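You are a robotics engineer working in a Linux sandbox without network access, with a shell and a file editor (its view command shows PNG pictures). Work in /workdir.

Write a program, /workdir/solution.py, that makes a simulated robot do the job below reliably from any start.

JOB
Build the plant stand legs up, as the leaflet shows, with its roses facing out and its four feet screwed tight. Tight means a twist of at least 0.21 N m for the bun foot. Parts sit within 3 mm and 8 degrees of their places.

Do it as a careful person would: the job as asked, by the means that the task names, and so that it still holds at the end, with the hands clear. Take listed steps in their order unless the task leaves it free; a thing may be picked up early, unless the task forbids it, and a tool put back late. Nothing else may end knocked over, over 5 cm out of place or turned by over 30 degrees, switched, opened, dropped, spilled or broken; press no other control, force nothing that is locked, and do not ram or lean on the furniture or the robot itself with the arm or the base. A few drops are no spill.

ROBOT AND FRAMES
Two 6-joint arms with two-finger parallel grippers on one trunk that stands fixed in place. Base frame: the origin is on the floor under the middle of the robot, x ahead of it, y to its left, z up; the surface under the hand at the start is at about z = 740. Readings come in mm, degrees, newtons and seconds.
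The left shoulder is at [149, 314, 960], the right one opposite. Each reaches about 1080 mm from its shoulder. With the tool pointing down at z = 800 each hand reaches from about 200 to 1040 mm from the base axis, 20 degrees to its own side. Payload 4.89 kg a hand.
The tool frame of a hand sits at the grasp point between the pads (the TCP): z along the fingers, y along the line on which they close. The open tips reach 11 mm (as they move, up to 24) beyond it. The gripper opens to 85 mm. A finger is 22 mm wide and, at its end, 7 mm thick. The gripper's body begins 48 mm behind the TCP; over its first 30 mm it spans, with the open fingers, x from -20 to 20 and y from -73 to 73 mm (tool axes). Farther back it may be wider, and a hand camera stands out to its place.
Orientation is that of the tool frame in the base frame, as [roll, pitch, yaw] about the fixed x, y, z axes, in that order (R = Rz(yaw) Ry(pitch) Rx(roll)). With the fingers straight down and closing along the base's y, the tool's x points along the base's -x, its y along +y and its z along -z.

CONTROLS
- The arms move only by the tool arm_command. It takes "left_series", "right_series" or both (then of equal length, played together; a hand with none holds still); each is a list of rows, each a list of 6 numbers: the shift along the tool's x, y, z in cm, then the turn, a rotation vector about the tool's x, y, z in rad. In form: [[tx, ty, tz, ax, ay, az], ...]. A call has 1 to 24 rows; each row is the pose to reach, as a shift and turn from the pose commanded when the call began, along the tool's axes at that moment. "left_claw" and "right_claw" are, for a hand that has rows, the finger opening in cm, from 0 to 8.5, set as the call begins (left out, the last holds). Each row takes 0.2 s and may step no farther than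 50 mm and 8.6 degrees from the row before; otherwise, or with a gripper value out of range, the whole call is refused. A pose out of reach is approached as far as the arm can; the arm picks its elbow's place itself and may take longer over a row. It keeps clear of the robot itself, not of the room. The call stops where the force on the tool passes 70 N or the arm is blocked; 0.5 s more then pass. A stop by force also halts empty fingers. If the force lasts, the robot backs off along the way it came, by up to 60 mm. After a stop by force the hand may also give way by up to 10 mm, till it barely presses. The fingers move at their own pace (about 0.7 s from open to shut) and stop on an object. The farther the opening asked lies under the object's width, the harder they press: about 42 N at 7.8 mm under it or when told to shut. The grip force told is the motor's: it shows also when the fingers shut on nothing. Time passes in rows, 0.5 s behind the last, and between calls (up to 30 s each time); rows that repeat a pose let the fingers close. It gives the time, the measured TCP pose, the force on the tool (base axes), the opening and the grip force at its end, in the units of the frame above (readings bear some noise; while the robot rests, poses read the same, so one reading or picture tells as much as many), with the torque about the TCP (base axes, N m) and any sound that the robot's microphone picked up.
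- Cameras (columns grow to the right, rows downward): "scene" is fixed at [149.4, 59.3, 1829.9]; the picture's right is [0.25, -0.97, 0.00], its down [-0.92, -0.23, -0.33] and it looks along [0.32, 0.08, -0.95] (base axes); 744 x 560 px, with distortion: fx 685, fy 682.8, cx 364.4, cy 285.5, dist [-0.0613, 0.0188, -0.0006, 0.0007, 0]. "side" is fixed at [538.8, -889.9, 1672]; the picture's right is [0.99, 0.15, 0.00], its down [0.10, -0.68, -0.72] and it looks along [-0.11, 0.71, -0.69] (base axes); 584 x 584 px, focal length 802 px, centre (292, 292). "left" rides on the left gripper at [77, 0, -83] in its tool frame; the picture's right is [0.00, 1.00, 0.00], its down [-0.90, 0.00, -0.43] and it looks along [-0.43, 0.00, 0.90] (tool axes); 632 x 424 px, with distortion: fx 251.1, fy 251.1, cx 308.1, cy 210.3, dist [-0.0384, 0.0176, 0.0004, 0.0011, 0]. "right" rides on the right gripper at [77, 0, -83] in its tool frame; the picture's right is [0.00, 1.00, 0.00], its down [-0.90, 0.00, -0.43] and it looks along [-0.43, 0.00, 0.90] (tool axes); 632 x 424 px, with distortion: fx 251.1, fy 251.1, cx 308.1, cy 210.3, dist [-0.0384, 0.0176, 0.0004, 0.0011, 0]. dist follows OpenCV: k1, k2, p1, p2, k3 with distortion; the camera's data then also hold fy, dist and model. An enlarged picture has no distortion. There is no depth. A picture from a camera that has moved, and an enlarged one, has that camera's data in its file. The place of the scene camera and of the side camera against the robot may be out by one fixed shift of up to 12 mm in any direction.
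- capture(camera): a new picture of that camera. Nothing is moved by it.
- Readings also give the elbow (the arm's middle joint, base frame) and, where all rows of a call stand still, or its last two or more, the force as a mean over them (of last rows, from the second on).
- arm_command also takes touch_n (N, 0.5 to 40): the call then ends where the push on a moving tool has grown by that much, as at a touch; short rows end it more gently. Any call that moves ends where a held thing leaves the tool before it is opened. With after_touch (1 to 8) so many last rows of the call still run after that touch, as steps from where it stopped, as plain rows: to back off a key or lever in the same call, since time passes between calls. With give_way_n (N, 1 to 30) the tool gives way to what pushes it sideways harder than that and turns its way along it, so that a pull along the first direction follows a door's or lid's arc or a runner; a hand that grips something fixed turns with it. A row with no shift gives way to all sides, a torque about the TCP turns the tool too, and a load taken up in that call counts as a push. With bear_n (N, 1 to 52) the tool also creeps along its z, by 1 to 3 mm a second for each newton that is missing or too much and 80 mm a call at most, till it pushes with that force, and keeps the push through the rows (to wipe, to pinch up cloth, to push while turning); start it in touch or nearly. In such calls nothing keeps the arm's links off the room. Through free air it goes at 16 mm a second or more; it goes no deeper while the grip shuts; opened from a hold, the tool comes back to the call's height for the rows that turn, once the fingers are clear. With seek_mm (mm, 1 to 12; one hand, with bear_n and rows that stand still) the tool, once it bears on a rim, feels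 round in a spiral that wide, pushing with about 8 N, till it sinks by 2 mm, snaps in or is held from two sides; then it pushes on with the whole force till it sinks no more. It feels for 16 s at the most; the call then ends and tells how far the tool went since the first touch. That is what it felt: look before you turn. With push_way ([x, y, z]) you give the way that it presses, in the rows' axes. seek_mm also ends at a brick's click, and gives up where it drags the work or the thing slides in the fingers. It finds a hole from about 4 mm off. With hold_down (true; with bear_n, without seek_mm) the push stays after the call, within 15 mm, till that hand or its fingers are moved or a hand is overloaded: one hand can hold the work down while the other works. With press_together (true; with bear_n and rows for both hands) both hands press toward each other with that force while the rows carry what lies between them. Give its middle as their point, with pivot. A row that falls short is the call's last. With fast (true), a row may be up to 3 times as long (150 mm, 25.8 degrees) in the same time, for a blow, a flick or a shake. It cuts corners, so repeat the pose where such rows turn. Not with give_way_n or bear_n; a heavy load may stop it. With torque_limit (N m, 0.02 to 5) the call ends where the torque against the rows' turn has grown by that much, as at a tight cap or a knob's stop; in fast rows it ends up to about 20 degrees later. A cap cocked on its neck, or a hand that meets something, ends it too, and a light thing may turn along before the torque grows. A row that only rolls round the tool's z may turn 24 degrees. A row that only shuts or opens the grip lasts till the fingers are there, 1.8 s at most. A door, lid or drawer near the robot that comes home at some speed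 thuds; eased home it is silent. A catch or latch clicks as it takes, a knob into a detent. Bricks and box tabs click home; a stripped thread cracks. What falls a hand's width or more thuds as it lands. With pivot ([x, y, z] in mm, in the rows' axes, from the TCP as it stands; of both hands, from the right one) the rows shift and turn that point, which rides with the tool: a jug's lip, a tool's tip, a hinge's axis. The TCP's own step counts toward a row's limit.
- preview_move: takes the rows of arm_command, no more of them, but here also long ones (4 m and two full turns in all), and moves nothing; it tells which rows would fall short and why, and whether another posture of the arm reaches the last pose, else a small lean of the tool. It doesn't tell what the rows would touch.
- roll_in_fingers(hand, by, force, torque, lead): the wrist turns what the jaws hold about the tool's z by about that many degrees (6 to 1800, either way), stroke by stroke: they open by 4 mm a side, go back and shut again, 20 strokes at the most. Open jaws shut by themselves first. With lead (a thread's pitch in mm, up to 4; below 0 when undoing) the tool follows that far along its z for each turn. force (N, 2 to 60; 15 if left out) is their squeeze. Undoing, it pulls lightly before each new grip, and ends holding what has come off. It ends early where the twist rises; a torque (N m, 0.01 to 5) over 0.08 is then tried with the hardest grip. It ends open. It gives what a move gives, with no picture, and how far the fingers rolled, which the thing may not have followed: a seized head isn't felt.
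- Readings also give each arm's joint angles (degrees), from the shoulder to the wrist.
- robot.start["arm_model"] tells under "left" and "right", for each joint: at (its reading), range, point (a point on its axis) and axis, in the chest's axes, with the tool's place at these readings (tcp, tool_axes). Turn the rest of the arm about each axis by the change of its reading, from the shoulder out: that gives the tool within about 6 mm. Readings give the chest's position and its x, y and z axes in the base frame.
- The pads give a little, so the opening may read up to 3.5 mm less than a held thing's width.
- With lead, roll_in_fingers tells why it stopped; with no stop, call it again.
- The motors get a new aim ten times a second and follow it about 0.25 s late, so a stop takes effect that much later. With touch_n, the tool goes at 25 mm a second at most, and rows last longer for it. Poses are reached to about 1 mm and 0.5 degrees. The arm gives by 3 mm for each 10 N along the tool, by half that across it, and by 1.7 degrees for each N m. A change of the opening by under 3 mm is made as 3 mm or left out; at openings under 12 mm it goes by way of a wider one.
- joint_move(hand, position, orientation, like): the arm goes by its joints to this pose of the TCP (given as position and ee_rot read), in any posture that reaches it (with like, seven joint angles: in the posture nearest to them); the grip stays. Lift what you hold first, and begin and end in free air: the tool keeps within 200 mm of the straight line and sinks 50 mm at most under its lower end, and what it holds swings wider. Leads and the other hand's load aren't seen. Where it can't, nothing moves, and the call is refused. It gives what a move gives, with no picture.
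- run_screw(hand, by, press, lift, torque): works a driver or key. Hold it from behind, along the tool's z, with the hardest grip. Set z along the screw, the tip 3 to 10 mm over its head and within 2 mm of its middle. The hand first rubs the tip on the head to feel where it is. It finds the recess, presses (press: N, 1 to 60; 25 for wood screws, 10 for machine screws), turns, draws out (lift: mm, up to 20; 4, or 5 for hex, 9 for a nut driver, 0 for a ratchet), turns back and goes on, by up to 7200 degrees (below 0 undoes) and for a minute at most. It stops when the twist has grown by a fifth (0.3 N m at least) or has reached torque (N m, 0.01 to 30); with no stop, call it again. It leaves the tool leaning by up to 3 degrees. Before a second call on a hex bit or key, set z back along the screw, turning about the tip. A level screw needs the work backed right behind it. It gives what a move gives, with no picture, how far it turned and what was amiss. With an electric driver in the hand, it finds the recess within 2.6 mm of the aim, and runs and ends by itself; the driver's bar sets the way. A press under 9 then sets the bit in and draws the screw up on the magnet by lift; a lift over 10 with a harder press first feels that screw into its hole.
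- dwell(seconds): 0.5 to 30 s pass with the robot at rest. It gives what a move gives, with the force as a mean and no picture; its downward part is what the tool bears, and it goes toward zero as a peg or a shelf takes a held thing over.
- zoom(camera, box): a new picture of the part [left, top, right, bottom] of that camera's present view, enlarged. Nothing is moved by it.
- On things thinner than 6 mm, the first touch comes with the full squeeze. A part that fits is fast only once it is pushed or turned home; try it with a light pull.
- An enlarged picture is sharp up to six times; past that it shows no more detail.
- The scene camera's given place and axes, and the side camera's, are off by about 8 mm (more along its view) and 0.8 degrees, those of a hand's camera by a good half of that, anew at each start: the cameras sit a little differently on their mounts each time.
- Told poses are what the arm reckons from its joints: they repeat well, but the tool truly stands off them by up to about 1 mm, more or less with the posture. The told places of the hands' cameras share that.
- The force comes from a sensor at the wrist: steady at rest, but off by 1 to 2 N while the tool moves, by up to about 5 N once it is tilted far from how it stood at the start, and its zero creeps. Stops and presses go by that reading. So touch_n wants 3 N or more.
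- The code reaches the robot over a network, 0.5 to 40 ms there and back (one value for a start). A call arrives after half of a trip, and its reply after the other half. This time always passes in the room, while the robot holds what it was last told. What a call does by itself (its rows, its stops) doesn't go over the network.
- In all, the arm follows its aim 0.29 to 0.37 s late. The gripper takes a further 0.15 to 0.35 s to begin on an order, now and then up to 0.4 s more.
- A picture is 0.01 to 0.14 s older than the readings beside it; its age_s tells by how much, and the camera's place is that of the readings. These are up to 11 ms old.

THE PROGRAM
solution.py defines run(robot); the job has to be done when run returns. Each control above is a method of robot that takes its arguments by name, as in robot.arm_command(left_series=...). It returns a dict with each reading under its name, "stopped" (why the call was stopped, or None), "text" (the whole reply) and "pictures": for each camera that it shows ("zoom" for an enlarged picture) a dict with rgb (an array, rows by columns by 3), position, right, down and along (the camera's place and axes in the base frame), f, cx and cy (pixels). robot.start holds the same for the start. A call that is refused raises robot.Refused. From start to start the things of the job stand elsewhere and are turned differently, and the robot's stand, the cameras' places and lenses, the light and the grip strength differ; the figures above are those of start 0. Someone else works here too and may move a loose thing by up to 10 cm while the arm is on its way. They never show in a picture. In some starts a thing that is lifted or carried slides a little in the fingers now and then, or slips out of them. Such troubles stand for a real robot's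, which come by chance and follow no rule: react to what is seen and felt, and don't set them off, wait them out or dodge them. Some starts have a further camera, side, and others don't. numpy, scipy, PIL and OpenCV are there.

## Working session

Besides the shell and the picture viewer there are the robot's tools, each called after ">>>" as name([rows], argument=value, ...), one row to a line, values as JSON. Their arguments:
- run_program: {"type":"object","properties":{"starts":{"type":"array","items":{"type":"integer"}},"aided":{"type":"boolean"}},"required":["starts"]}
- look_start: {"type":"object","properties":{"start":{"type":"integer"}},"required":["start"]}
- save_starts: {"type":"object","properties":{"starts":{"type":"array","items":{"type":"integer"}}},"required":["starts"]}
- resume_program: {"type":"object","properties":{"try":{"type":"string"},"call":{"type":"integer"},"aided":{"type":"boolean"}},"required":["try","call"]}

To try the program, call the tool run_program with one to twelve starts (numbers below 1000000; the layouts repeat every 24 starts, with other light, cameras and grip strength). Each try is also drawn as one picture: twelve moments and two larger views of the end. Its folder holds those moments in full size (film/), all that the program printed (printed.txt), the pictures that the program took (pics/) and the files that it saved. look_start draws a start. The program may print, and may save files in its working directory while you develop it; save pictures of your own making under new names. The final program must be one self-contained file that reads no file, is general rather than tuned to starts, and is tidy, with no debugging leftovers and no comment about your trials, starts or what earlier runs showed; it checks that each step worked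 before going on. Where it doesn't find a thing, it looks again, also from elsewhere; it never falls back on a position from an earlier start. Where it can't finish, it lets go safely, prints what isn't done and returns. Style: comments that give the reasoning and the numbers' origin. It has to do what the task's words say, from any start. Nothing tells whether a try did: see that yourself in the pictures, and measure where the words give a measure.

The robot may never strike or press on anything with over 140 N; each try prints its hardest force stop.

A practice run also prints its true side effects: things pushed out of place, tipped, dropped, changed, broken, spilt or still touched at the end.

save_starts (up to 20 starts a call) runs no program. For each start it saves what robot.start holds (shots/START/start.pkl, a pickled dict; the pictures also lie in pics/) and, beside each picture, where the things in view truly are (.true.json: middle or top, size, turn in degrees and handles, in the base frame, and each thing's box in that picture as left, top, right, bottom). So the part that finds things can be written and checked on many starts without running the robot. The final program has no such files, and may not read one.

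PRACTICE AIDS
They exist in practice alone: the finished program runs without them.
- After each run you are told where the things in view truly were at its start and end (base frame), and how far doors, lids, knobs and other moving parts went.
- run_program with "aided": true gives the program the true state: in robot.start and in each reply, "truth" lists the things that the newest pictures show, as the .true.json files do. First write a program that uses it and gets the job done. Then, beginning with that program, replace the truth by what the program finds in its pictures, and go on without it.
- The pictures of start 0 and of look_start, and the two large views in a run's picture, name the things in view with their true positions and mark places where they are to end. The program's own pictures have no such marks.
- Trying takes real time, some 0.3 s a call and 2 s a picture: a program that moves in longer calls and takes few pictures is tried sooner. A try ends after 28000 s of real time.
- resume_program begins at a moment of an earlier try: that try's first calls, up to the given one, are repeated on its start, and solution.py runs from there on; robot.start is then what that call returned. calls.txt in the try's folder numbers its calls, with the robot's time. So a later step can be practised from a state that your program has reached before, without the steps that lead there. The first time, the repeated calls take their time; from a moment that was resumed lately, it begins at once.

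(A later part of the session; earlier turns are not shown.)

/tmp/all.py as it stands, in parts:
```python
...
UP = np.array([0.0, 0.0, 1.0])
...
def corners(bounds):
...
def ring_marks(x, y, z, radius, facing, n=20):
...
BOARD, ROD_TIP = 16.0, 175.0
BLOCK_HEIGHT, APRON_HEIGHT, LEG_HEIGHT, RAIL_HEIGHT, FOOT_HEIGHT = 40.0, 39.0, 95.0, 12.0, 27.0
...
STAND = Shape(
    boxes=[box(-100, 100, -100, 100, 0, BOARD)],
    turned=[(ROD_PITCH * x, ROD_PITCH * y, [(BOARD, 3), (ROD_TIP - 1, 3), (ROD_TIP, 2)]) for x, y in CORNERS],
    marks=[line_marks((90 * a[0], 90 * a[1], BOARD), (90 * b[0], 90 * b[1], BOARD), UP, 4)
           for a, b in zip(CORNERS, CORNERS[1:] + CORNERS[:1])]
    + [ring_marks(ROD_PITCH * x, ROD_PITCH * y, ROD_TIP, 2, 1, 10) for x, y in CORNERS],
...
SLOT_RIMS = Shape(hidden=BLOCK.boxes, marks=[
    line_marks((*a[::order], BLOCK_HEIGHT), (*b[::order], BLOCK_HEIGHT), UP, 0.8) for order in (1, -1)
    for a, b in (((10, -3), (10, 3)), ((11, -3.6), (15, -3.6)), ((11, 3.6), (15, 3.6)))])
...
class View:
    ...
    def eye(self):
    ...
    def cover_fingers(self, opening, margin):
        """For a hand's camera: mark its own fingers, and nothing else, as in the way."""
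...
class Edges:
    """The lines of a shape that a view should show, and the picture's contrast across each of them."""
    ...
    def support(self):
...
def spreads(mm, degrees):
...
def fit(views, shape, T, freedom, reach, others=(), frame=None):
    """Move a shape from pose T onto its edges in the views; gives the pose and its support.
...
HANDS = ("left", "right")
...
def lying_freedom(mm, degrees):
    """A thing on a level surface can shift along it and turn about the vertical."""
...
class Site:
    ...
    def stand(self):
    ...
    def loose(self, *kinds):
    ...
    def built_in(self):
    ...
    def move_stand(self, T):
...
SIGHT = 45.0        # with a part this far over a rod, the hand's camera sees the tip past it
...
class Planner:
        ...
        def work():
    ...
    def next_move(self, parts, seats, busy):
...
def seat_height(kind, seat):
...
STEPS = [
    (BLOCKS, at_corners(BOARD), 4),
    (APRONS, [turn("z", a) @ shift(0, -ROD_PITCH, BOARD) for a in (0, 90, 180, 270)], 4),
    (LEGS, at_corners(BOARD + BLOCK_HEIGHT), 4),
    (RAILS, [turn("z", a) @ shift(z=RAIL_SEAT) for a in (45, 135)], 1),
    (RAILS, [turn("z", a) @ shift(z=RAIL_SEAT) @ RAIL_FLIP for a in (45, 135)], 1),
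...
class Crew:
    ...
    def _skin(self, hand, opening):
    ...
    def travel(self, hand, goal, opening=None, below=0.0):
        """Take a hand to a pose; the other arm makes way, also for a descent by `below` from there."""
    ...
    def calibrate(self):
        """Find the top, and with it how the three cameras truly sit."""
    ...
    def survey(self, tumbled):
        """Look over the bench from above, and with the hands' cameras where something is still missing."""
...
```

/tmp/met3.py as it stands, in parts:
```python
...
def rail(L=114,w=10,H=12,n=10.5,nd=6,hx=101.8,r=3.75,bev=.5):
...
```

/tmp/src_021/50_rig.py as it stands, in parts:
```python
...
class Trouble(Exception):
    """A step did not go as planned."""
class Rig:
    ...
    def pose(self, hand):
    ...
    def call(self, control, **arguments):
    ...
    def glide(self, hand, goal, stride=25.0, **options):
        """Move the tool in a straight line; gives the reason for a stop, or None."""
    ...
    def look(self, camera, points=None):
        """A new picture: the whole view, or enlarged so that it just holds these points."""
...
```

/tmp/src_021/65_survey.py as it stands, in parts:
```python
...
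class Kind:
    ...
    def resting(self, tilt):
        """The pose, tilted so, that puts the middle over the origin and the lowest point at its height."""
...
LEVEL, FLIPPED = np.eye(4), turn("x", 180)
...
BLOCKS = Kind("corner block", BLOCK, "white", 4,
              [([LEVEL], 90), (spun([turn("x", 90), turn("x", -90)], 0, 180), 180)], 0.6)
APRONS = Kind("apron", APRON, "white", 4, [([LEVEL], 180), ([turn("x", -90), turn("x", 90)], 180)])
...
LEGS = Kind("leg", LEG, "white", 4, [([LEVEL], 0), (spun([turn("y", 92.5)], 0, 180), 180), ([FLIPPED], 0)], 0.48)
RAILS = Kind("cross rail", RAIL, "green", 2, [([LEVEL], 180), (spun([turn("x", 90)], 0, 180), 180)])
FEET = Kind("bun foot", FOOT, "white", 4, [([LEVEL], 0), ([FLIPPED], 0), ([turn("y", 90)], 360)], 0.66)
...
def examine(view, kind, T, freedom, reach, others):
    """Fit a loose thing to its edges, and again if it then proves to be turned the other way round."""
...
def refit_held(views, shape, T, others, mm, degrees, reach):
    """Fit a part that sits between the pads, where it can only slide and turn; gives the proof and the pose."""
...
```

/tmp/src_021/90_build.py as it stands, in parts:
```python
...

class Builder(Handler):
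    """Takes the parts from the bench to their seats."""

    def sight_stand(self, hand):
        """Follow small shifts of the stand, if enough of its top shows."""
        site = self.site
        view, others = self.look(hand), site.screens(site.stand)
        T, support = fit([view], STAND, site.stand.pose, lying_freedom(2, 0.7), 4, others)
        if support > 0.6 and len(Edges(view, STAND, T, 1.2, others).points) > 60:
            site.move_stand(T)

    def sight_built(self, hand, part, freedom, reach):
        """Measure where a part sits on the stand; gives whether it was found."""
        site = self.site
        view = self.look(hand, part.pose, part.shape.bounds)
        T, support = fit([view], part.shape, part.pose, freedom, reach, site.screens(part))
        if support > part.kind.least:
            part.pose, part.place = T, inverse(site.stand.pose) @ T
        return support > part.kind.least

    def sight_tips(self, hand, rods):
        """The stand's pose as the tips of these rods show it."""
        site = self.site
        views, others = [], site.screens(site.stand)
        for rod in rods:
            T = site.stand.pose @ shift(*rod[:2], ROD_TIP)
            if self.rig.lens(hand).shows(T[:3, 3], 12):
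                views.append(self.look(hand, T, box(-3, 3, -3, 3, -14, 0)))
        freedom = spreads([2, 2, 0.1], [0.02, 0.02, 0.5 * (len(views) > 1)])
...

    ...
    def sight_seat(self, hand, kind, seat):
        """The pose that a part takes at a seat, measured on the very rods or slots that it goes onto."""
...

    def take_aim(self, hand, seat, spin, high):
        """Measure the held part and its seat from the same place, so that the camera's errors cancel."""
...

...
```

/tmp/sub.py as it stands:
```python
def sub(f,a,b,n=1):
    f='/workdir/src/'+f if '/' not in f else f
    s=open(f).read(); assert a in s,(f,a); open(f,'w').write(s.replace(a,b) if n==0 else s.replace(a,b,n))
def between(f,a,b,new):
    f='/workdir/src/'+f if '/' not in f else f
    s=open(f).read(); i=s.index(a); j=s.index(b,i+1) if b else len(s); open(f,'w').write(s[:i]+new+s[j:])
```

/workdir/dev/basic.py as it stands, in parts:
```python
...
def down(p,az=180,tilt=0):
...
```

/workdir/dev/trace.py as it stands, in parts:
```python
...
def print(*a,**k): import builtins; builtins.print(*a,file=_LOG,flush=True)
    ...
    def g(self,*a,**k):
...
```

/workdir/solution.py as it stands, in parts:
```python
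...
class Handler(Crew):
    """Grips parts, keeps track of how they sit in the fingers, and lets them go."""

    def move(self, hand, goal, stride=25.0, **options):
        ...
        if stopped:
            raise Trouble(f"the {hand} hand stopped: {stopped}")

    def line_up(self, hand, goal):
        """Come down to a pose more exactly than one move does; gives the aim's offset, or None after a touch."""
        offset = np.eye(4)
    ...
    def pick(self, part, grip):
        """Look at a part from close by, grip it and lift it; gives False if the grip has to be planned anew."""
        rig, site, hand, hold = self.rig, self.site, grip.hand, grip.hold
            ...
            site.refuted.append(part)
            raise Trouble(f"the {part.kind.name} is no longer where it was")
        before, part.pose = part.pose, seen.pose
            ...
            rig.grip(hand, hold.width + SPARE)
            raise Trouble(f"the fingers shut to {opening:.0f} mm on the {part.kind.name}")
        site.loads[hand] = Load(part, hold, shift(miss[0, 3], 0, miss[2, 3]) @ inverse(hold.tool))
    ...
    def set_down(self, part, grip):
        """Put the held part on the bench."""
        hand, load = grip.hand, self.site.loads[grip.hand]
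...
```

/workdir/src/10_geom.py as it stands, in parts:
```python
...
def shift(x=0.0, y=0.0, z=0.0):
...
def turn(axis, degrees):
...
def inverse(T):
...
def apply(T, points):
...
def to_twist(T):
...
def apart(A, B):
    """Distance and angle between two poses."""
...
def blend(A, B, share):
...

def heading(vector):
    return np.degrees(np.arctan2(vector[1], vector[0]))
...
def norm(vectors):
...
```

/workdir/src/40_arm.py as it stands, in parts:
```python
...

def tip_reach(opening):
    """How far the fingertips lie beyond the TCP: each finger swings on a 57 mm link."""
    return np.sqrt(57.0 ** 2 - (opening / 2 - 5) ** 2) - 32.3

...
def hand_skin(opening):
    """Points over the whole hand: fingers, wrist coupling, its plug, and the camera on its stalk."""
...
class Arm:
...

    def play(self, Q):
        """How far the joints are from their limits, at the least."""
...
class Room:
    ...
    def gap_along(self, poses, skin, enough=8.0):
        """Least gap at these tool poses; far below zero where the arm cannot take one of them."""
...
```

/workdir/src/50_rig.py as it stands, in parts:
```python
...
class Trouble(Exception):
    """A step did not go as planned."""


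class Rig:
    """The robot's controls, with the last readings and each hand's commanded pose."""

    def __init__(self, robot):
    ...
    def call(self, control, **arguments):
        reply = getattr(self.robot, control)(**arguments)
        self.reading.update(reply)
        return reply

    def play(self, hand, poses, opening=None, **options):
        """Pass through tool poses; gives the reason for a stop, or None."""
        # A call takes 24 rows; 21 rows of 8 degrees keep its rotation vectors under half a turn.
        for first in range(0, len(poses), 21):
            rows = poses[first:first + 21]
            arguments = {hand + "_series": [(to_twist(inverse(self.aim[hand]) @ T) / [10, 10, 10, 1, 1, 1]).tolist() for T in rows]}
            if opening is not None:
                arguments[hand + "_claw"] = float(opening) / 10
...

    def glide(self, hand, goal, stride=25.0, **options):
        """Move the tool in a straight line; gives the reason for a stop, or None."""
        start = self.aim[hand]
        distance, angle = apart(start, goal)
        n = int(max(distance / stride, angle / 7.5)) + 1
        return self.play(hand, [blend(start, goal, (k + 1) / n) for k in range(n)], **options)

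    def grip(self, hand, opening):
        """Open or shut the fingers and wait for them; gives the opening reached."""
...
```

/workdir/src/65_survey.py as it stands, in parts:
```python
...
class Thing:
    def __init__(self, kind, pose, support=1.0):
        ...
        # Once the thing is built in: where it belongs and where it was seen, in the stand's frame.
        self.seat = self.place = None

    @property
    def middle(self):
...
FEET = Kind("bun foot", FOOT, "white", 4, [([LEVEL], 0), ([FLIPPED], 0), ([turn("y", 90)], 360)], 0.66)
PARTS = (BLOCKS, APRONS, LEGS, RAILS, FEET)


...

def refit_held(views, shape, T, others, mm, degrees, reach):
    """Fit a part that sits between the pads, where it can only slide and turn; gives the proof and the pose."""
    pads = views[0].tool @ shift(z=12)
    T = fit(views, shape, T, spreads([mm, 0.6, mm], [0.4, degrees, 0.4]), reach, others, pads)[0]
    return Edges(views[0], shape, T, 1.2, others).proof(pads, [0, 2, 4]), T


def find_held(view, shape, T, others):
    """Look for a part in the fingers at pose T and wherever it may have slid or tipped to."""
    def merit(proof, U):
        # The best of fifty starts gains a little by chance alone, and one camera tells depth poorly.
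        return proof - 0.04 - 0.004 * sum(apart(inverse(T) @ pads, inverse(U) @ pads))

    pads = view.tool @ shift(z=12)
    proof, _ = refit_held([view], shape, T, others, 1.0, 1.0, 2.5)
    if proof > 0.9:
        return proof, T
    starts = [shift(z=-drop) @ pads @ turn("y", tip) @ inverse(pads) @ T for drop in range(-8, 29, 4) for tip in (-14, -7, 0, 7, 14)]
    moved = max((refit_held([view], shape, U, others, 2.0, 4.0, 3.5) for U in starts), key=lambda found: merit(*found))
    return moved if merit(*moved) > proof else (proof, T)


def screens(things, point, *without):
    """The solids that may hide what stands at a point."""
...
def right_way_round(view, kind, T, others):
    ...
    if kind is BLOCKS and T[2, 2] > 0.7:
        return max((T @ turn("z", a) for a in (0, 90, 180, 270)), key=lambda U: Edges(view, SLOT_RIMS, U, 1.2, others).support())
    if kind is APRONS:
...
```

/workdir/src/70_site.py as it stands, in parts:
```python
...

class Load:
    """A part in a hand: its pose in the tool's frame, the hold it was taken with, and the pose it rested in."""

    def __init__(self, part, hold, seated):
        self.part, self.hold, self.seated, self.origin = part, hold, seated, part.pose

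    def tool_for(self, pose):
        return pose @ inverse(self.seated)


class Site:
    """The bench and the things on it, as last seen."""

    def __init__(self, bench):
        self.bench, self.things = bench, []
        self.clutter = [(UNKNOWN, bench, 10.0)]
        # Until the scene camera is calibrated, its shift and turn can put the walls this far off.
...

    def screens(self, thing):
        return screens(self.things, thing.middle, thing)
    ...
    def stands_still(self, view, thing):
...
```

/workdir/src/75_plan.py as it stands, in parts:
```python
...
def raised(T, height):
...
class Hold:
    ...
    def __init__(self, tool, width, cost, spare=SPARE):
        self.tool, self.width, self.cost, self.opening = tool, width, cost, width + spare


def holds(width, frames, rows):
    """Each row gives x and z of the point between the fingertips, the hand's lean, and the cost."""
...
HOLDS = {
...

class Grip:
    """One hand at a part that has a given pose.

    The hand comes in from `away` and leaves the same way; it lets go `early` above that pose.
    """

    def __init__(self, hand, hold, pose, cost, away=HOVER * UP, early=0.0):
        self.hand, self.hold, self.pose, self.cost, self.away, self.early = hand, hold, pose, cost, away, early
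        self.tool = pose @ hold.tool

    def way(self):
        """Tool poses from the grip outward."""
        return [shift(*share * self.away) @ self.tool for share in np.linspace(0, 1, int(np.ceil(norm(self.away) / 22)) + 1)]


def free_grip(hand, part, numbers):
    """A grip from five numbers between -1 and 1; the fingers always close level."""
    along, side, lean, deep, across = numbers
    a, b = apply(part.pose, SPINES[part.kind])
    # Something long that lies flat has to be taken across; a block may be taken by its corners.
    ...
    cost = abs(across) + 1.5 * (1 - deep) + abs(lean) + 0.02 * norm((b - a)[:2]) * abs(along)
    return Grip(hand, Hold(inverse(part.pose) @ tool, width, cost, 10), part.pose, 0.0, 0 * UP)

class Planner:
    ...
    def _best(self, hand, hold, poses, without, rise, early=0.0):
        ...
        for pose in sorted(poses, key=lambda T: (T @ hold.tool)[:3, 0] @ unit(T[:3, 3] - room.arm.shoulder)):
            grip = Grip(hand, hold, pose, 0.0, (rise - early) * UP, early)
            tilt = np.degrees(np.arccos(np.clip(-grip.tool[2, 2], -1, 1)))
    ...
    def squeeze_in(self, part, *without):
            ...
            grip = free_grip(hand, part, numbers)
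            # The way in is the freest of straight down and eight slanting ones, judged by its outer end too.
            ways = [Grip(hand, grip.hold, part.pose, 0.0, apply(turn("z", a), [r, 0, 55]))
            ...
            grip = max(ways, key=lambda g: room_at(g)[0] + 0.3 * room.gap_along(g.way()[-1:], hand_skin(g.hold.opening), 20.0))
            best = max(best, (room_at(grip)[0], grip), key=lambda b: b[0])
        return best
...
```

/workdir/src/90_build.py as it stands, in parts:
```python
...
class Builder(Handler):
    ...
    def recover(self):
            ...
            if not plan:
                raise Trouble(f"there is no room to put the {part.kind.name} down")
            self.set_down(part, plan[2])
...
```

```bash
cd /workdir; cat > /tmp/e.py <<'EOF'
import sys; sys.path.insert(0,'/tmp')
from sub import *
# ---- grips with a way out
between('75_plan.py','class Grip:','def free_grip','''class Grip:
    """One hand at a part that has a given pose.

    The hand comes and goes through the offsets in `out`; it lets go `early` above that pose.
    """

    def __init__(self, hand, hold, pose, out=(HOVER * UP,), early=0.0):
        self.hand, self.hold, self.pose, self.out, self.early = hand, hold, pose, list(out), early
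        self.tool, self.cost = pose @ hold.tool, 0.0

    def way(self, stride=22.0):
        """Tool poses from the grip outward."""
        steps = [0 * UP]
        for offset in self.out:
            steps += list(np.linspace(steps[-1], offset, int(np.ceil(norm(offset - steps[-1]) / stride)) + 1)[1:])
        return [shift(*step) @ self.tool for step in steps]


''')
sub('75_plan.py','''    return Grip(hand, Hold(inverse(part.pose) @ tool, width, cost, 10), part.pose, 0.0, 0 * UP)''',
'''    # A leg has to come straight off its peg, an apron out of its rack.
    clear = {LEGS: [24 * UP], APRONS: [12 * UP]}.get(part.kind, [])
    return Grip(hand, Hold(inverse(part.pose) @ tool, width, cost, 10), part.pose, clear)''')
sub('75_plan.py','grip = Grip(hand, hold, pose, 0.0, (rise - early) * UP, early)','grip = Grip(hand, hold, pose, [(rise - early) * UP], early)')
between('75_plan.py','            # The way in is the freest','            best = max(best','''            # The way out is the freest of straight up and eight slanting ones, for the hand and for the part.
            ways = [Grip(hand, grip.hold, part.pose, grip.out + [apply(turn("z", a), [r, 0, HOVER])])
                    for r, a in [(0, 0)] + [(45, a) for a in range(0, 360, 45)]]
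            around, load = self._room(hand, (part, *without)), apply(inverse(grip.hold.tool), part.kind.skin)
            grip = max(ways, key=lambda g: room_at(g)[0] + min(around.gap_along(g.way(12)[1 + 2 * len(grip.out):], load), 2)
                       + 0.3 * around.gap_along(g.way()[-1:], hand_skin(g.hold.opening), 20.0))
''')
# ---- loads
between('70_site.py','class Load:','class Site:','''class Load:
    """A part in a hand: its pose in the tool's frame, the hold it was taken with, and the pose it rested in."""

    def __init__(self, part, hold, seated):
        self.part, self.hold, self.origin = part, hold, part.pose
        self.seated = self.taken = seated

    def tool_for(self, pose):
        return pose @ inverse(self.seated)

    def slip(self):
        """How far the part has slid and tipped since it was gripped."""
        return apart(inverse(self.taken) @ PADS, inverse(self.seated) @ PADS)


''')
sub('40_arm.py','''

def tip_reach''','''# A part that tips in the fingers turns about the patch where the pads' ends press on it.
PADS = shift(z=17)


def tip_reach''')
# ---- in-hand vision
between('65_survey.py','def refit_held','def screens','''def refit_held(views, shape, T, others, mm, degrees, reach):
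    """Fit a part that sits between the pads, where it can only slide and turn; gives the proof and the pose."""
    pads = views[0].tool @ PADS
    T = fit(views, shape, T, spreads([mm, 0.6, mm], [0.4, degrees, 0.4]), reach, others, pads)[0]
    return Edges(views[0], shape, T, 1.2, others).proof(pads, [0, 2, 4]), T


def find_held(view, shape, T, others, drops, tips):
    """Look for a part in the fingers at pose T, and where it would be after these drops and tips."""
    def merit(proof, U):
        # The best of fifty starts gains a little by chance alone, and one camera tells depth poorly.
        return proof - 0.04 - 0.004 * min(sum(apart(inverse(T) @ pads, inverse(U) @ pads)), 25)

    pads = view.tool @ PADS
    proof, _ = refit_held([view], shape, T, others, 1.0, 1.0, 2.5)
    if proof > 0.9:
        return proof, T
    starts = [shift(z=-drop) @ pads @ turn("y", tip) @ inverse(pads) @ T for drop in drops for tip in tips]
    moved = max((refit_held([view], shape, U, others, 2.0, 4.0, 3.5) for U in starts), key=lambda found: merit(*found))
    return moved if merit(*moved) > proof else (proof, T)


''')
sub('65_survey.py','''        return max((T @ turn("z", a) for a in (0, 90, 180, 270)), key=lambda U: Edges(view, SLOT_RIMS, U, 1.2, others).support())''',
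'''        poses = [T @ turn("z", a) for a in (0, 90, 180, 270)]
        return poses[np.argmax([Edges(view, SLOT_RIMS, U, 1.2, others).support() + 0.12 * (U is poses[0]) for U in poses])]''')
sub('65_survey.py','''        self.seat = self.place = None
''','''        self.seat = self.place = None
        self.times_gripped = 0
''')
sub('50_rig.py','''    """A step did not go as planned."""
''','''    """A step did not go as planned."""


class BadHold(Trouble):
    """Only the way in which a part sits in the fingers is amiss."""
''')
sub('50_rig.py','''        reply = getattr(self.robot, control)(**arguments)
        self.reading.update(reply)
        return reply
''','''        try:
            reply = getattr(self.robot, control)(**arguments)
        except self.robot.Refused as refusal:
            raise Trouble(f"the robot refused a move: {refusal}") from refusal
        self.reading.update(reply)
        return reply

    def torque(self, hand):
        """The torque about the TCP at rest; single readings scatter by 0.03 N m."""
        return np.mean([self.call("dwell", seconds=0.5)[hand + "_torque"] for _ in range(3)], 0)
''')
between('50_rig.py','    def play(self','    def glide','''    def _rows(self, hand, poses):
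        return {hand + "_series": [(to_twist(inverse(self.aim[hand]) @ T) / [10, 10, 10, 1, 1, 1]).tolist() for T in poses]}

    def play(self, hand, poses, opening=None, **options):
        """Pass through tool poses; gives the reason for a stop, or None."""
        if opening is not None:
            options[hand + "_claw"] = float(opening) / 10
        # A call takes 24 rows; 21 rows of 8 degrees keep its rotation vectors under half a turn.
        for first in range(0, len(poses), 21):
            rows = poses[first:first + 21]
            stopped = self.call("arm_command", **self._rows(hand, rows), **options)["stopped"]
            # The arm follows its aim to about 1 mm; after a stop or a larger miss, go on from where it is.
            miss, twist = apart(rows[-1], self.pose(hand))
            self.aim[hand] = self.pose(hand) if stopped or miss > 2.5 or twist > 1.5 else rows[-1]
            if stopped:
                return stopped
            if miss > 8 or twist > 5:
                return "fell short"
        return None

    def bear_down(self, hand, force, steps, **options):
        """Push straight down with a force while the tool goes through these sideways steps."""
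        poses = [shift(*step) @ self.aim[hand] for step in steps]
        self.call("arm_command", **self._rows(hand, poses), bear_n=force, push_way=(-self.aim[hand][2, :3]).tolist(), **options)
        self.aim[hand] = self.pose(hand)

''')
EOF
python3 /tmp/e.py
cat > src/85_work.py <<'EOF'


# ---------------------------------------------------------------- picking up and putting down

class Handler(Crew):
    """Grips parts, keeps track of how they sit in the fingers, and lets them go."""

    def go(self, hand, poses, **options):
        stopped = self.rig.play(hand, poses, **options)
        if stopped:
            raise Trouble(f"the {hand} hand stopped: {stopped}")

    def move(self, hand, goal, stride=25.0, **options):
        self.go(hand, straight(self.rig.aim[hand], goal, stride), **options)

    def line_up(self, hand, goal):
        """Come down to a pose more exactly than one move does; gives the aim's offset, or None after a touch."""
        offset = np.eye(4)
        for attempt in range(4):
            if attempt:
                # The joints stick by up to a millimetre, so a small correction needs a fresh run-up.
                self.move(hand, raised(goal, 7) @ offset)
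            if self.rig.glide(hand, goal @ offset, 5.0, touch_n=6):
                return None
            miss = inverse(self.rig.pose(hand)) @ goal
            sideways = norm((goal[:3, 3] - self.rig.pose(hand)[:3, 3])[:2])
            if sideways + apart(LEVEL, miss)[1] < 0.4:
                break
            offset = offset @ blend(LEVEL, miss, 0.8)
        return offset

    def pick(self, part, grip):
        """Look at a part from close by, grip it and lift it; gives False if the grip has to be planned anew."""
        rig, site, hand, hold = self.rig, self.site, grip.hand, grip.hold
        self.travel(hand, grip.way()[-1], hold.opening, grip.out[-1][2])
        view = self.look(hand, part.pose, part.shape.bounds, 22)
        seen = examine(view, part.kind, part.pose, spreads([3, 3, 0.3], [0.2, 0.2, 3]), 6, site.screens(part))
        if seen.support < part.kind.least:
            site.things.remove(part)
            site.refuted.append(part)
            raise Trouble(f"the {part.kind.name} is no longer where it was")
        change, offset, part.pose = seen.pose @ inverse(part.pose), seen.middle - part.middle, seen.pose
        if norm(offset) > 5 or apart(LEVEL, change)[1] > 8:
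            return False
        # In a tight spot the hand keeps the direction that was found to be free.
        grip = Grip(hand, hold, (change if hold in HOLDS[part.kind] else shift(*offset)) @ grip.pose, grip.out)
        self.move(hand, grip.way()[-1])
        self.go(hand, grip.way(5.0)[-2::-1], touch_n=7)
        # The fingers draw the part into their middle and square with their pads.
        miss = inverse(rig.pose(hand)) @ grip.tool
        opening = rig.grip(hand, 0)
        if not hold.least < opening < hold.width + 4:
            rig.grip(hand, hold.opening)
            raise Trouble(f"the fingers shut to {opening:.0f} mm on the {part.kind.name}")
        site.loads[hand] = Load(part, hold, shift(miss[0, 3], 0, miss[2, 3]) @ inverse(hold.tool))
        part.times_gripped += 1
        self.go(hand, grip.way(8.0)[1:])
        self.sight_held(hand)
        return True

    def _look_at_held(self, hand, bounds=None, border=0.0):
        view = self.look(hand, None if bounds is None else self.rig.pose(hand) @ self.site.loads[hand].seated, bounds, border)
        view.cover_fingers(self.rig.opening(hand), 0.3)
        return view

    def sight_held(self, hand, closely=False):
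        """Measure how the part sits in the fingers; gives whether it was found there."""
        load, tool = self.site.loads[hand], self.rig.pose(hand)
        part, shape, before = load.part, load.part.shape, tool @ load.seated
        if self.rig.opening(hand) < load.hold.least:
            raise Trouble(f"the {part.kind.name} has slipped out of the fingers")
        if load.hold not in HOLDS[part.kind]:
            return False
        views, others = [self._look_at_held(hand, shape.bounds, 14)], self.site.screens(part)
        proof, T = find_held(views[0], shape, before, others, range(-4, 29, 4), range(-14, 15, 7))
        if proof < 0.7:
            # Held off its middle, a part may have swung till it hangs straight down.
            lever = apply(inverse(PADS) @ load.seated, shape.middle)
            tips = np.sign(np.cross(lever, -tool[2, :3])[1]) * np.arange(21, 92, 7)
            far_proof, U = find_held(self._look_at_held(hand), shape, T, others, (0, 6, 12), tips)
            proof, T = (far_proof, U) if apart(T, U)[1] > 10 else (proof, T)
        if proof < 0.45:
            return False
        if closely:
            T = refit_held(views, shape, T, others, 1.0, 1.0, 2.5)[1]
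            load.seated = inverse(tool) @ T
            # A long part fills the picture, so its two ends get enlarged ones of their own.
            for end in (0, 1) if part.kind in LONG else ():
                bounds = shape.bounds.copy()
                bounds[1 - end, 0] = 0.8 * bounds[end, 0]
                if views[0].clear(apply(T, corners(bounds))).any():
                    views.append(self._look_at_held(hand, bounds, 3))
            T = refit_held(views[1:] or views, shape, T, others, 1.0, 1.0, 1.5)[1]
        part.pose, load.seated = T, inverse(tool) @ T
        return True

    def let_go(self, hand):
        load = self.site.loads.pop(hand)
        load.part.pose = self.rig.pose(hand) @ load.seated
        self.rig.grip(hand, load.hold.opening)

    def way_down(self, grip):
        """Tool poses that take the held part from its first touch of the bench to lying as planned."""
        load, room = self.site.loads[grip.hand], self._room(grip.hand, NO_ARM)
        hull, pivot = load.part.shape.hull, (inverse(load.seated) @ PADS)[:3, 3]
        # The hand leans to undo a tip in the fingers, as far as there is room for that.
        for share in (1.0, 0.7, 0.4, 0.0):
            tool = blend(grip.tool, load.tool_for(grip.pose), share)
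            tool = shift(*apply(grip.pose, pivot) - (tool @ PADS)[:3, 3]) @ tool
            if room.gap_along([tool, raised(tool, HOVER + 10)], hand_skin(load.hold.opening)) > -1:
                break
        # The bench undoes the rest: the part rolls down about its lowest corner, turning between the pads.
        hanging = tool @ load.seated
        heel = hull[np.argmin(apply(hanging, hull)[:, 2] + 0.3 * apply(grip.pose, hull)[:, 2])]
        poses = [blend(hanging, grip.pose, share) for share in np.linspace(0, 1, int(apart(hanging, grip.pose)[1] / 2) + 1)]
        return [shift(*apply(grip.pose, heel - pivot) - grip.pose[:3, 3] + T[:3, :3] @ (pivot - heel)) @ tool for T in poses]

    def set_down(self, grip):
        """Put the held part on the bench."""
        rig, hand, part = self.rig, grip.hand, self.site.loads[grip.hand].part
        self.travel(hand, raised(self.way_down(grip)[0], HOVER), below=HOVER)
        self.sight_held(hand)
        way = self.way_down(grip)
        self.move(hand, raised(way[0], max(rig.aim[hand][2, 3] - way[0][2, 3], 15)))
        rig.glide(hand, raised(way[0], 6), 5.0, touch_n=7)
        if len(way) > 3:
            rig.glide(hand, raised(way[0], -3), 1.0, touch_n=4)
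            miss = rig.pose(hand)[:3, 3] - way[0][:3, 3] - UP
            rig.play(hand, [shift(*share * miss) @ T for share, T in zip(np.linspace(1, 0, len(way)), way)], touch_n=15)
        rig.glide(hand, raised(way[-1], -3), 1.0, touch_n=4)
        self.let_go(hand)
        part.pose = grip.pose
        self.move(hand, raised(rig.aim[hand], HOVER), 18.0)
        if self.site.stands_still(self.look(hand, part.pose, part.shape.bounds, 22), part) is False:
            self.site.things.remove(part)
            self.survey(True)

    def put_back(self, hand):
        """Find the held part a place on the bench, resting as it did before."""
        load = self.site.loads[hand]
        part = load.part
        plan = Planner(self.rig, self.site).set_down(
            part, [Grip(hand, load.hold, part.pose)], [part.kind.resting(load.origin)], lambda pose: 0.0)
        if not plan:
            raise Trouble(f"there is no room to put the {part.kind.name} down")
        self.set_down(plan[2])
EOF
cat > /tmp/e.py <<'EOF'
import sys; sys.path.insert(0,'/tmp')
from sub import *
between('50_rig.py','    def glide','    def grip','''    def glide(self, hand, goal, stride=25.0, **options):
        """Move the tool in a straight line; gives the reason for a stop, or None."""
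        return self.play(hand, straight(self.aim[hand], goal, stride), **options)

''')
sub('10_geom.py','''def heading(''','''def straight(start, goal, stride):
    """Poses that lead from one to another in steps of at most that length and 7.5 degrees."""
    distance, angle = apart(start, goal)
    n = int(max(distance / stride, angle / 7.5)) + 1
    return [blend(start, goal, (k + 1) / n) for k in range(n)]


def heading(''')
sub('65_survey.py','''PARTS = (BLOCKS, APRONS, LEGS, RAILS, FEET)
''','''PARTS, LONG = (BLOCKS, APRONS, LEGS, RAILS, FEET), (APRONS, RAILS)
''')
sub('75_plan.py','''        self.tool, self.width, self.cost, self.opening = tool, width, cost, width + spare
''','''        self.tool, self.width, self.cost, self.opening = tool, width, cost, width + spare
        # Fingers that shut farther than this are empty; a block taken by its corners may turn to two thirds of that width.
        self.least = 0.55 * width
''')
EOF
python3 /tmp/e.py; python3 - <<'EOF'
import json,re
import glob
t=open(glob.glob('/workdir/runs/021_start3/calls.txt')[0]).read().split('\n')
print('\n'.join(l[:200] for l in t[560:575]))
EOF
```

```text
561 916.0 s arm_command
562 918.9 s arm_command
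563 921.2 s arm_command
564 922.6 s arm_command
565 923.5 s arm_command
566 925.0 s arm_command
567 926.4 s arm_command
568 926.4 s zoom
569 927.3 s arm_command
570 930.6 s arm_command
571 932.6 s arm_command
572 933.5 s arm_command
573 934.9 s arm_command
574 936.0 s arm_command
575 939.1 s arm_command
```

```bash
cd /workdir; cat > /tmp/e.py <<'EOF'
import sys; sys.path.insert(0,'/tmp')
from sub import *
sub('85_work.py','''shift(*apply(grip.pose, heel - pivot) - grip.pose[:3, 3] + T[:3, :3] @ (pivot - heel)) @ tool''','''shift(*(T - grip.pose)[:3, :3] @ (pivot - heel)) @ tool''')
between('90_build.py','    def sight_stand','    def sight_tips','''    def sight_stand(self, hand):
        """Follow small shifts of the stand, if enough of its top shows; tightening a foot turns it by up to 3 degrees."""
        site = self.site
        view, others = self.look(hand), site.screens(site.stand)
        for mm, degrees, reach in ((2, 0.7, 4), (5, 3, 14)):
            T, support = fit([view], STAND, site.stand.pose, lying_freedom(mm, degrees), reach, others)
            if support > 0.6 and len(Edges(view, STAND, T, 1.2, others).points) > 60:
                site.move_stand(T)
                return

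    def sight_built(self, hand, part, freedom, reach):
        """Measure where a part sits on the stand, and which way round; gives whether it was found."""
        site = self.site
        seen = examine(self.look(hand, part.pose, part.shape.bounds), part.kind, part.pose, freedom, reach, site.screens(part))
        if seen.support < part.kind.least:
            return False
        part.pose, part.place = seen.pose, inverse(site.stand.pose) @ seen.pose
        # One picture tells the height to about 3 mm.
        off, turned = apart(part.seat, part.place)
        if off > 6 or turned > 8:
            part.seat = None
            raise Trouble(f"a {part.kind.name} doesn't sit as it should")
        return True

''')
between('90_build.py','    def take_aim',None,'''    def check_hold(self, hand, found):
        """A part that has slid is better set down and gripped anew, the more so if it is long."""
        load = self.site.loads[hand]
        limit = (4.0 if load.part.kind in LONG else 10.0) * (1 + load.part.times_gripped // 4)
        if not found or max(load.slip()) > limit:
            raise BadHold(f"the {load.part.kind.name} has slid in the fingers")

    def take_aim(self, hand, seat, spin, high):
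        """Measure the held part and its seat from the same place, so that the camera's errors cancel."""
        site, load = self.site, self.site.loads[hand]
        self.check_hold(hand, True)
        hover = load.tool_for(raised(site.stand.pose @ seat @ spin, high))
        # From right above, the part hides what it goes onto; stand a little to one side, toward the middle if possible.
        aside = sorted((hover @ shift(y=y) for y in (-40, 40)), key=lambda T: norm(T[:2, 3] - site.stand.pose[:2, 3]))
        room, skin = self._room(hand, NO_ARM), self._skin(hand, None)
        self.travel(hand, next((T for T in aside if room.gap_along([T], skin) > 0), hover), below=high)
        self.check_hold(hand, self.sight_held(hand, closely=True))
        self.sight_stand(hand)
        return self.sight_seat(hand, load.part.kind, seat) @ spin

    def release_height(self, hand, pose, high):
        """How far above its seat a part has to be let go, as it now sits in the fingers, for the hand to stay clear."""
        load = self.site.loads[hand]
        room, tool = self._room(hand, NO_ARM), load.tool_for(pose)
        # A rail is let go just short of where the two notches can catch, so that it is free to find its way.
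        for early in {BLOCKS: np.arange(0, 22, 3.5), APRONS: np.arange(0, 22, 3.5), RAILS: [RAIL_HEIGHT + 1.5]}.get(load.part.kind, [0]):
            way = [raised(tool, h) for h in np.linspace(early, high, 9)]
            gap = min(room.gap_along(way, hand_skin(opening)) for opening in (load.hold.width, load.hold.opening))
            if gap > (1.5 if 0 < early < 12 else -1.5):
                return early
        raise BadHold(f"the {load.part.kind.name} sits too badly in the fingers")

    def start_on(self, hand, pose, mouth, feel):
        """Bring a part down past the rods' tips or the slots' rims; gives whether it went in."""
        rig, load = self.rig, self.site.loads[hand]
        tool, kind = load.tool_for(pose), load.part.kind
        self.move(hand, raised(tool, rig.pose(hand)[2, 3] - tool[2, 3]))
        if kind is APRONS and rig.glide(hand, raised(tool, mouth + 35), 20.0):
            return False
        offset = self.line_up(hand, raised(tool, mouth + 5))
        if offset is None:
            return False
        free_torque = rig.torque(hand) if kind in LONG else None
        rig.glide(hand, raised(tool, mouth - (10.5 if kind is RAILS else 8)) @ offset, 1.5, touch_n=5)
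        if feel and kind not in LONG and rig.pose(hand)[2, 3] - tool[2, 3] > mouth - 4:
            rig.bear_down(hand, 12, np.zeros((2, 3)), seek_mm=3)
        if rig.pose(hand)[2, 3] - tool[2, 3] > mouth - 4:
            return False
        # A long part that catches at one end tips in the fingers, which takes 0.2 N m, before the force tells.
        return kind not in LONG or abs((rig.torque(hand) - free_torque) @ tool[:3, 1]) < 0.13

    def lower(self, hand, pose, early):
        """Let a part that has been started slide down till it is seated, or `early` short of that."""
        rig, load = self.rig, self.site.loads[hand]

        def left():
            return (rig.pose(hand) @ load.seated)[2, 3] - pose[2, 3] - early

        for nudge in ring_marks(0, 0, 3, 1.0, 1, 7)[[0, 3, 6, 2, 5, 1, 4, 0], :3]:
            stopped = left() > 6 and rig.glide(hand, raised(rig.aim[hand], 4 - left()), 5.0, touch_n=14)
            if not stopped:
                rig.glide(hand, raised(rig.aim[hand], -left() - 2 * (early == 0)), 1.5, touch_n=6)
            if left() > 3 and load.part.kind is not APRONS:
                self.sight_held(hand)
            if left() < 3:
                return
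            # A tip or an edge has caught inside; ease off and come down a little to one side.
            self.move(hand, shift(*nudge) @ rig.aim[hand])
        raise BadHold(f"the {load.part.kind.name} sticks above its seat")

    def feel_top(self, hand, point, over, forces=()):
        """How far a part's top is above the point where it belongs, felt with shut fingers that start `over` it.

        While it stands proud, they rub it down with these forces in turn.
        """
        rig, tool = self.rig, self.rig.aim[hand]
        lowest_tip = [np.clip(-200 * tool[2, 0], -11, 11), 0, tip_reach(0)]
        tool = shift(*point - apply(tool, lowest_tip)) @ tool
        self.move(hand, raised(rig.aim[hand], tool[2, 3] + over - rig.aim[hand][2, 3]), 12.0)
        self.move(hand, raised(tool, over))
        rig.grip(hand, 0)
        rig.glide(hand, raised(tool, -4), 1.5, touch_n=4)
        for force in forces:
            if rig.pose(hand)[2, 3] - tool[2, 3] < 2.5:
                break
            # The circle is wider than the play on the rods, the joints' sticking and the arm's give together.
            rig.bear_down(hand, force, np.vstack([ring_marks(0, 0, 0, 3.5, 1, 10)[:, :3]] * 2 + [np.zeros((2, 3))]))
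        proud = rig.pose(hand)[2, 3] - tool[2, 3]
        self.move(hand, raised(tool, over), 12.0)
        return proud

    def screw(self, hand, pose):
        """Screw on a foot that has been started on its rod; gives whether it is tight and down on the rail."""
        rig, load = self.rig, self.site.loads[hand]
        rig.glide(hand, raised(rig.aim[hand], -4), 1.0, touch_n=4)
        # The thread takes four turns; two calls are enough for those.
        for _ in range(4):
            stopped = rig.call("roll_in_fingers", hand=hand, by=1800, force=20, torque=TIGHT, lead=PITCH)["stopped"] or ""
            rig.aim[hand] = rig.pose(hand)
            if "torque asked" in stopped:
                break
            # The strokes drift off the foot's axis.
            self.move(hand, shift(*pose[:2, 3] - rig.aim[hand][:2, 3]) @ rig.aim[hand])
        del self.site.loads[hand]
        self.rig.grip(hand, load.hold.opening)
        return "torque asked" in stopped and self.feel_top(hand, pose[:3, 3] + FOOT_HEIGHT * UP, 10) < 2

    def put_on(self, grip, seat):
        """Thread the held part onto its rods, or into its slots, and make sure that it is down on its seat."""
        rig, site, hand = self.rig, self.site, grip.hand
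        load, part = site.loads[hand], site.loads[hand].part
        kind, spin = part.kind, inverse(site.stand.pose @ seat) @ grip.pose
        high = ROD_TIP + SIGHT - seat_height(kind, seat)
        mouth = BLOCK_HEIGHT if kind is APRONS else high - SIGHT
        for attempt in range(3):
            pose = self.take_aim(hand, seat, spin, high)
            early = self.release_height(hand, site.stand.pose @ seat @ spin, high)
            if self.start_on(hand, pose, mouth, attempt > 0):
                break
            self.move(hand, raised(rig.aim[hand], pose[2, 3] + high - (rig.pose(hand) @ load.seated)[2, 3]), 18.0)
        else:
            raise BadHold(f"the {kind.name} doesn't go on")
        clear = raised(load.tool_for(pose), high - 30)[2, 3]
        if kind is FEET:
            seated = self.screw(hand, pose)
        else:
            self.lower(hand, pose, early)
            self.let_go(hand)
            # The rods keep the hand off blocks and legs, which have nothing to catch on.
            seated = kind not in LONG or self.press_home(hand, pose, load, early)
        part.seat = part.place = seat
        site.move_stand(site.stand.pose)
        self.move(hand, raised(rig.aim[hand], max(clear - rig.aim[hand][2, 3], 25)), 18.0)
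        self.sight_stand(hand)
        self.sight_built(hand, part, spreads([1, 1, 4], [0.2, 0.2, 4]), 10)
        if not seated:
            part.seat = None
            raise Trouble(f"the {kind.name} isn't down on its seat")

    def press_home(self, hand, pose, load, early):
        """Press an apron or a rail onto its seat; gives whether it is down."""
        kind = load.part.kind
        # The rods leave room over an apron only where it was held; the upper rail is pressed on the crossing.
        along = inverse(load.seated)[0, 3] + tip_reach(0) * inverse(load.seated)[0, 2]
        point = apply(pose, [0.0 if kind is RAILS and pose[2, 2] < 0 else along, 0, 0])
        point[2] = apply(pose, kind.shape.hull)[:, 2].max()
        return self.feel_top(hand, point, early + 8, (6, 10, 16)) < 2.5

    def lift_clear(self):
        """Raise each busy hand, with what it holds, over what is near it."""
        rig, site = self.rig, self.site
        for hand in HANDS:
            if hand in site.loads and rig.grip(hand, 0) < site.loads[hand].hold.least:
                site.things.remove(site.loads.pop(hand).part)
            if not self.parked[hand]:
                lowest = apply(rig.pose(hand), self._skin(hand, None))[:, 2].min()
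                near = norm(rig.pose(hand)[:2, 3] - site.stand.pose[:2, 3]) < 170
                rise = site.bench[2, 3] + (ROD_TIP + 25 if near else 30) - lowest
                if rise > 0:
                    rig.glide(hand, raised(rig.pose(hand), rise), 12.0)

    def recover(self, trouble):
        """Get the hands clear and empty; unless only a hold was bad, look over the bench anew."""
        self.lift_clear()
        if not (isinstance(trouble, BadHold) and self.site.loads):
            self.survey(True)
        for hand in list(self.site.loads):
            self.put_back(hand)

    def advance(self, kind, seats):
        """Make one move toward filling one of these seats."""
        site = self.site
        if not site.loose(kind):
            site.refuted.clear()
            raise Trouble(f"a {kind.name} is not to be found")
        busy = next((hand for hand in HANDS if not self.parked[hand]), None)
        plan = Planner(self.rig, site).next_move(site.loose(kind), seats, busy)
        if not plan:
            raise Trouble(f"no hand can get at a {kind.name}")
        part, pick, put, seat = plan
        if self.pick(part, pick):
            if seat is None:
                self.set_down(put)
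            else:
                self.put_on(put, seat)

    def steps_left(self):
        """The leaflet's steps that aren't finished: the kind of part, its free seats, and how many are to go on."""
        for kind, seats, count in STEPS:
            taken = [part.seat for part in self.site.built_in() if part.kind is kind]
            done = sum(any(T is seat for seat in seats) for T in taken)
            if done < count:
                # The second rail goes across the first.
                yield kind, [seat for seat in seats if not any(T[:3, 0] @ seat[:3, 0] > 0.9 for T in taken)], count - done

    def build(self):
        """Work through the steps; give up when many moves and troubles in a row bring nothing."""
        most, effort, trouble = 0, 0, None
        for kind, seats, _ in iter(lambda: next(self.steps_left(), None), None):
            built = len(self.site.built_in())
            most, effort = max(most, built), 0 if built > most else effort + (1 if trouble is None else 3)
            if effort > 40:
                return
            try:
                if trouble:
                    self.recover(trouble)
                    trouble = None
                else:
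                    self.advance(kind, seats)
            except Trouble as new_trouble:
                print(new_trouble)
                trouble = new_trouble

    def stand_down(self):
        """Leave both hands empty and away from the work."""
        self.lift_clear()
        for step, hands in ((self.put_back, list(self.site.loads)), (self.park, HANDS)):
            for hand in hands:
                try:
                    step(hand)
                except Trouble as trouble:
                    print(trouble)


def run(robot):
    builder = Builder(robot)
    try:
        builder.calibrate()
        builder.survey(False)
        builder.build()
    except Trouble as trouble:
        print(trouble)
    builder.stand_down()
    left = [f"{count} x {kind.name}" for kind, _, count in builder.steps_left()]
    print("Not done; still to go on: " + ", ".join(left) if left else "The stand is built and its feet are tight.")
''')
sub('90_build.py','''class Builder(Handler):''','''TIGHT = 0.3     # N m; the 0.21 asked for, and three times the torque sensor's scatter
PITCH = 1.0     # of the rods' M6 thread


class Builder(Handler):''')
sub('90_build.py','''        free_torque = rig.torque''','''        free_torque = rig.torque''')
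EOF
python3 /tmp/e.py; cat src/60_bench.py; python3 - <<'EOF'
import pickle,glob,json
print(json.dumps(json.load(open(glob.glob('/workdir/shots/3/pics/*scene*.true.json')[0])))[:1500])
EOF
ls runs; cat runs/001*/printed.txt | head -20
```

```text
# ---------------------------------------------------------------- the bench
# Its frame lies at the top's front left corner, x toward the back wall; the top stretches along -y.

TABLE_HEIGHT, BENCH_DEPTH = 740.0, 600.0
KIT_WIDTH = 1000.0      # the stretch of the bench, from its left end, on which parts are looked for
BACK_ROW = 375.0        # leaflets stand behind this line
BENCH = Shape(boxes=[box(0, BENCH_DEPTH, -1600, 0, -30, 0)], step=12, bevel=1.0)
# The left wall stands 3 to 6 mm off the top.
WALLS = Shape(hidden=[box(BENCH_DEPTH, 900, -2500, 300, -800, 1500), box(-1500, 900, 2, 300, -800, 1500)])
# Until the things on the bench are known, all of it counts as filled to the rods' or a leaflet's height.
UNKNOWN = Shape(hidden=[box(0, BENCH_DEPTH, -1600, 0, 0, ROD_TIP), box(BACK_ROW, BENCH_DEPTH, -1600, 0, 0, 265)])
BEYOND = Shape(hidden=[box(0, BENCH_DEPTH, -1600, -KIT_WIDTH, 0, 120), box(BACK_ROW, BENCH_DEPTH, -1600, -KIT_WIDTH, 0, 265)])


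def grid(xs, ys, z=0.0):
    return np.stack(np.broadcast_arrays(xs[:, None], ys[None, :], z), -1)


def kit_area(bench, step=25.0, z=0.0):
    return apply(bench, grid(np.arange(0, BENCH_DEPTH + 1, step), np.arange(-KIT_WIDTH, 1, step), z).reshape(-1, 3))


def ramp(values, low, high):
    return np.clip((values - low) / (high - low), 0, 1)


def tones(rgb):
    """Shade, warmth and greenness as logarithms, in which a change of the light is a mere offset."""
    return np.log(rgb + 8) @ np.array([[1 / 3, 1, -0.5], [1 / 3, 0, 1], [1 / 3, -1, -0.5]], np.float32)


def behind(eye, points, balls):
    """Which points a set of balls hides from the eye; there may be several sets."""
    offset = (balls[..., :3] - eye).astype(np.float32)
    along = offset @ unit(points - eye).astype(np.float32).T
    return np.any(along ** 2 > np.sum(offset ** 2, -1, keepdims=True) - balls[..., 3:] ** 2, -2)


def find_bench(view):
    """Where the top's own colour ends along three sides, with brighter, warmer walls at the left and behind."""
    rows, columns = view.rgb.shape[:2]
    middle = tones(view.rgb[rows // 4:-rows // 4, columns // 4:-columns // 4]).reshape(-1, 3)
    middle = middle[middle[:, 0] < np.median(middle[:, 0])]
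    top = np.median(middle[middle[:, 1] < np.median(middle[:, 1])], 0)

    def search(frames, xs, ys, strictness):
        step = xs[1] - xs[0]
        depth, length, best = round(BENCH_DEPTH / step), int(900 / step), []
        for frame in frames:
            points = apply(frame, grid(xs, ys))
            tone, seen = tones(view.colours(points)) - top, view.clear(points)
            like_top = cv2.blur(np.float32(norm(tone * [1.2, 12, 12]) < 1), (3, 3)) * seen
            along_x, along_y = (np.roll(tone, -1, k) - np.roll(tone, 1, k) for k in (0, 1))
            end = np.clip(along_y @ [2.5, 4, 0] - 0.15, 0, 1) * np.roll(like_top, 2, 1)
            back = np.clip(along_x @ [2.5, 4, 0] - 0.15, 0, 1) * np.roll(like_top, 2, 0)
            front = np.clip(5 * np.abs(along_x[..., 0]) - 0.3, 0, 1) * np.roll(like_top, -2, 0)
            # The leaflet's edges are long bright steps too, but more of the top lies beyond them.
            beyond = strictness * cv2.blur(like_top, (5, 5))
            end, back = end - np.roll(beyond, -6, 1), back - np.roll(beyond, -6, 0)
            end, back, front = np.cumsum(end * seen, 0), np.cumsum(back * seen, 1), np.cumsum(front * seen, 1)
            back, front = (sums[:, length:] - sums[:, :-length] for sums in (back, front))
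            merit = (end[depth:] - end[:-depth])[:, length:] + back[depth:] + 0.7 * front[:-depth]
            i, j = np.unravel_index(merit.argmax(), merit.shape)
            best.append((merit[i, j], frame @ shift(xs[i], ys[j + length])))
        return max(best, key=lambda b: b[0])[1]

    rough = search([shift(z=TABLE_HEIGHT) @ turn("z", a) for a in range(-70, 71, 2)],
                   np.arange(-100, 1500, 10.0), np.arange(-900, 1300, 10.0), 1.5)
    return search([rough @ turn("z", a) for a in np.arange(-2, 2.1, 0.25)],
                  np.arange(-30, 630, 3.0), np.arange(-930, 30, 3.0), 0.0)


def rest_poses(arm, other, bench, eye):
    """Tool poses and joint angles for an idle arm, best first: out of the scene camera's and the other arm's way."""
    def reachable(which, points):
        poses = [hand_pose(p, heading(which.shoulder - p)) for p in points]
        return [(T, q) for T in poses for q in [which.solve(T)] if q is not None]

    base = shift(*arm.shoulder[:2])
    found = reachable(arm, [apply(base @ turn("z", bearing), [radius, 0, z]) for bearing, radius, z in
                            itertools.product(range(-120, 121, 15), (260, 330, 420, 520), (1000, 1070, 1150))])
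    balls = arm.place([q for _, q in found])[1]
    hidden = behind(eye, np.vstack([kit_area(bench, 50), kit_area(bench, 100, 100)]), balls).mean(1)
    work = kit_area(bench, 130, 150)
    work = reachable(other, work[apply(inverse(bench), work)[:, 0] < BACK_ROW + 30])
    crowding = np.zeros(len(found))
    for _, q in work:
        crowding += ramp(-ball_gap(balls[:, 6::2], other.place(q)[1][0, 6::2]), -110, -40) / len(work)
    toward = norm(np.array([T[:2, 3] for T, _ in found]) - apply(bench, [200, -450, 0])[:2])
    return [found[k] for k in np.argsort(3000 * hidden + 600 * crowding + 0.1 * toward)]
{"time_s": 0.0, "things": [{"name": "stand top", "centre": [743.0, -497.0, 828.0], "size": [200.0, 200.0, 175.0], "yaw": -136.0, "tilt": 0, "foot_top_z": [740.0, 915.0], "box": [300, 179, 451, 349]}, {"name": "corner block", "centre": [856.0, -196.0, 760.0], "size": [32.0, 32.0, 40.0], "yaw": 1.0, "tilt": 0, "foot_top_z": [740.0, 780.0], "box": [183, 249, 209, 279]}, {"name": "rose apron", "centre": [557.0, -745.0, 760.0], "size": [120.0, 16.0, 39.0], "yaw": 131.0, "tilt": 0, "foot_top_z": [740.0, 779.0], "box": [528, 297, 568, 362]}, {"name": "turned leg", "centre": [1057.0, -426.0, 787.0], "size": [30.0, 30.0, 95.0], "yaw": -177.0, "tilt": 0, "foot_top_z": [740.0, 835.0], "box": [280, 111, 300, 151]}, {"name": "corner block", "centre": [727.0, -219.0, 760.0], "size": [32.0, 32.0, 40.0], "yaw": 47.0, "tilt": 0, "foot_top_z": [740.0, 780.0], "box": [210, 311, 240, 341]}, {"name": "rose apron", "centre": [499.0, -506.0, 760.0], "size": [120.0, 16.0, 39.0], "yaw": -127.0, "tilt": 0, "foot_top_z": [740.0, 779.0], "box": [392, 385, 465, 418]}, {"name": "turned leg", "centre": [1045.0, -273.0, 787.0], "size": [30.0, 30.0, 95.0], "yaw": -93.0, "tilt": 0, "foot_top_z": [740.0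, 835.0], "box": [200, 139, 225, 178]}, {"name": "corner block", "centre": [767.0, -327.0, 760.0], "size": [32.0, 32.0, 40.0], "yaw": 130.0, "tilt": 0, "foot_top_z": [740.0, 780.0], "box": [265, 273, 294, 303]}, {"name": "rose apron", "centre": [619.0, -671.0, 766.0], "size": [120.0, 16.0, 39.0], "yaw": -128.0, 
002_start1
004_start1
005_start7
006_start14
007_start14
008_start14
009_start0
009_start1
009_start17
009_start5
010_start0
010_start10
010_start19
010_start21
010_start23
010_start4
010_start6
010_start8
011_start5
012_start5
013_start5
014_start5
015_start5
016_start5
017_start5
018_start5
019_start5
020_start5
021_start11
021_start12
021_start19
021_start2
021_start3
021_start9
022_start13
022_start14
022_start15
022_start16
022_start18
022_start20
022_start22
022_start7cat: 'runs/001*/printed.txt': No such file or directory
```

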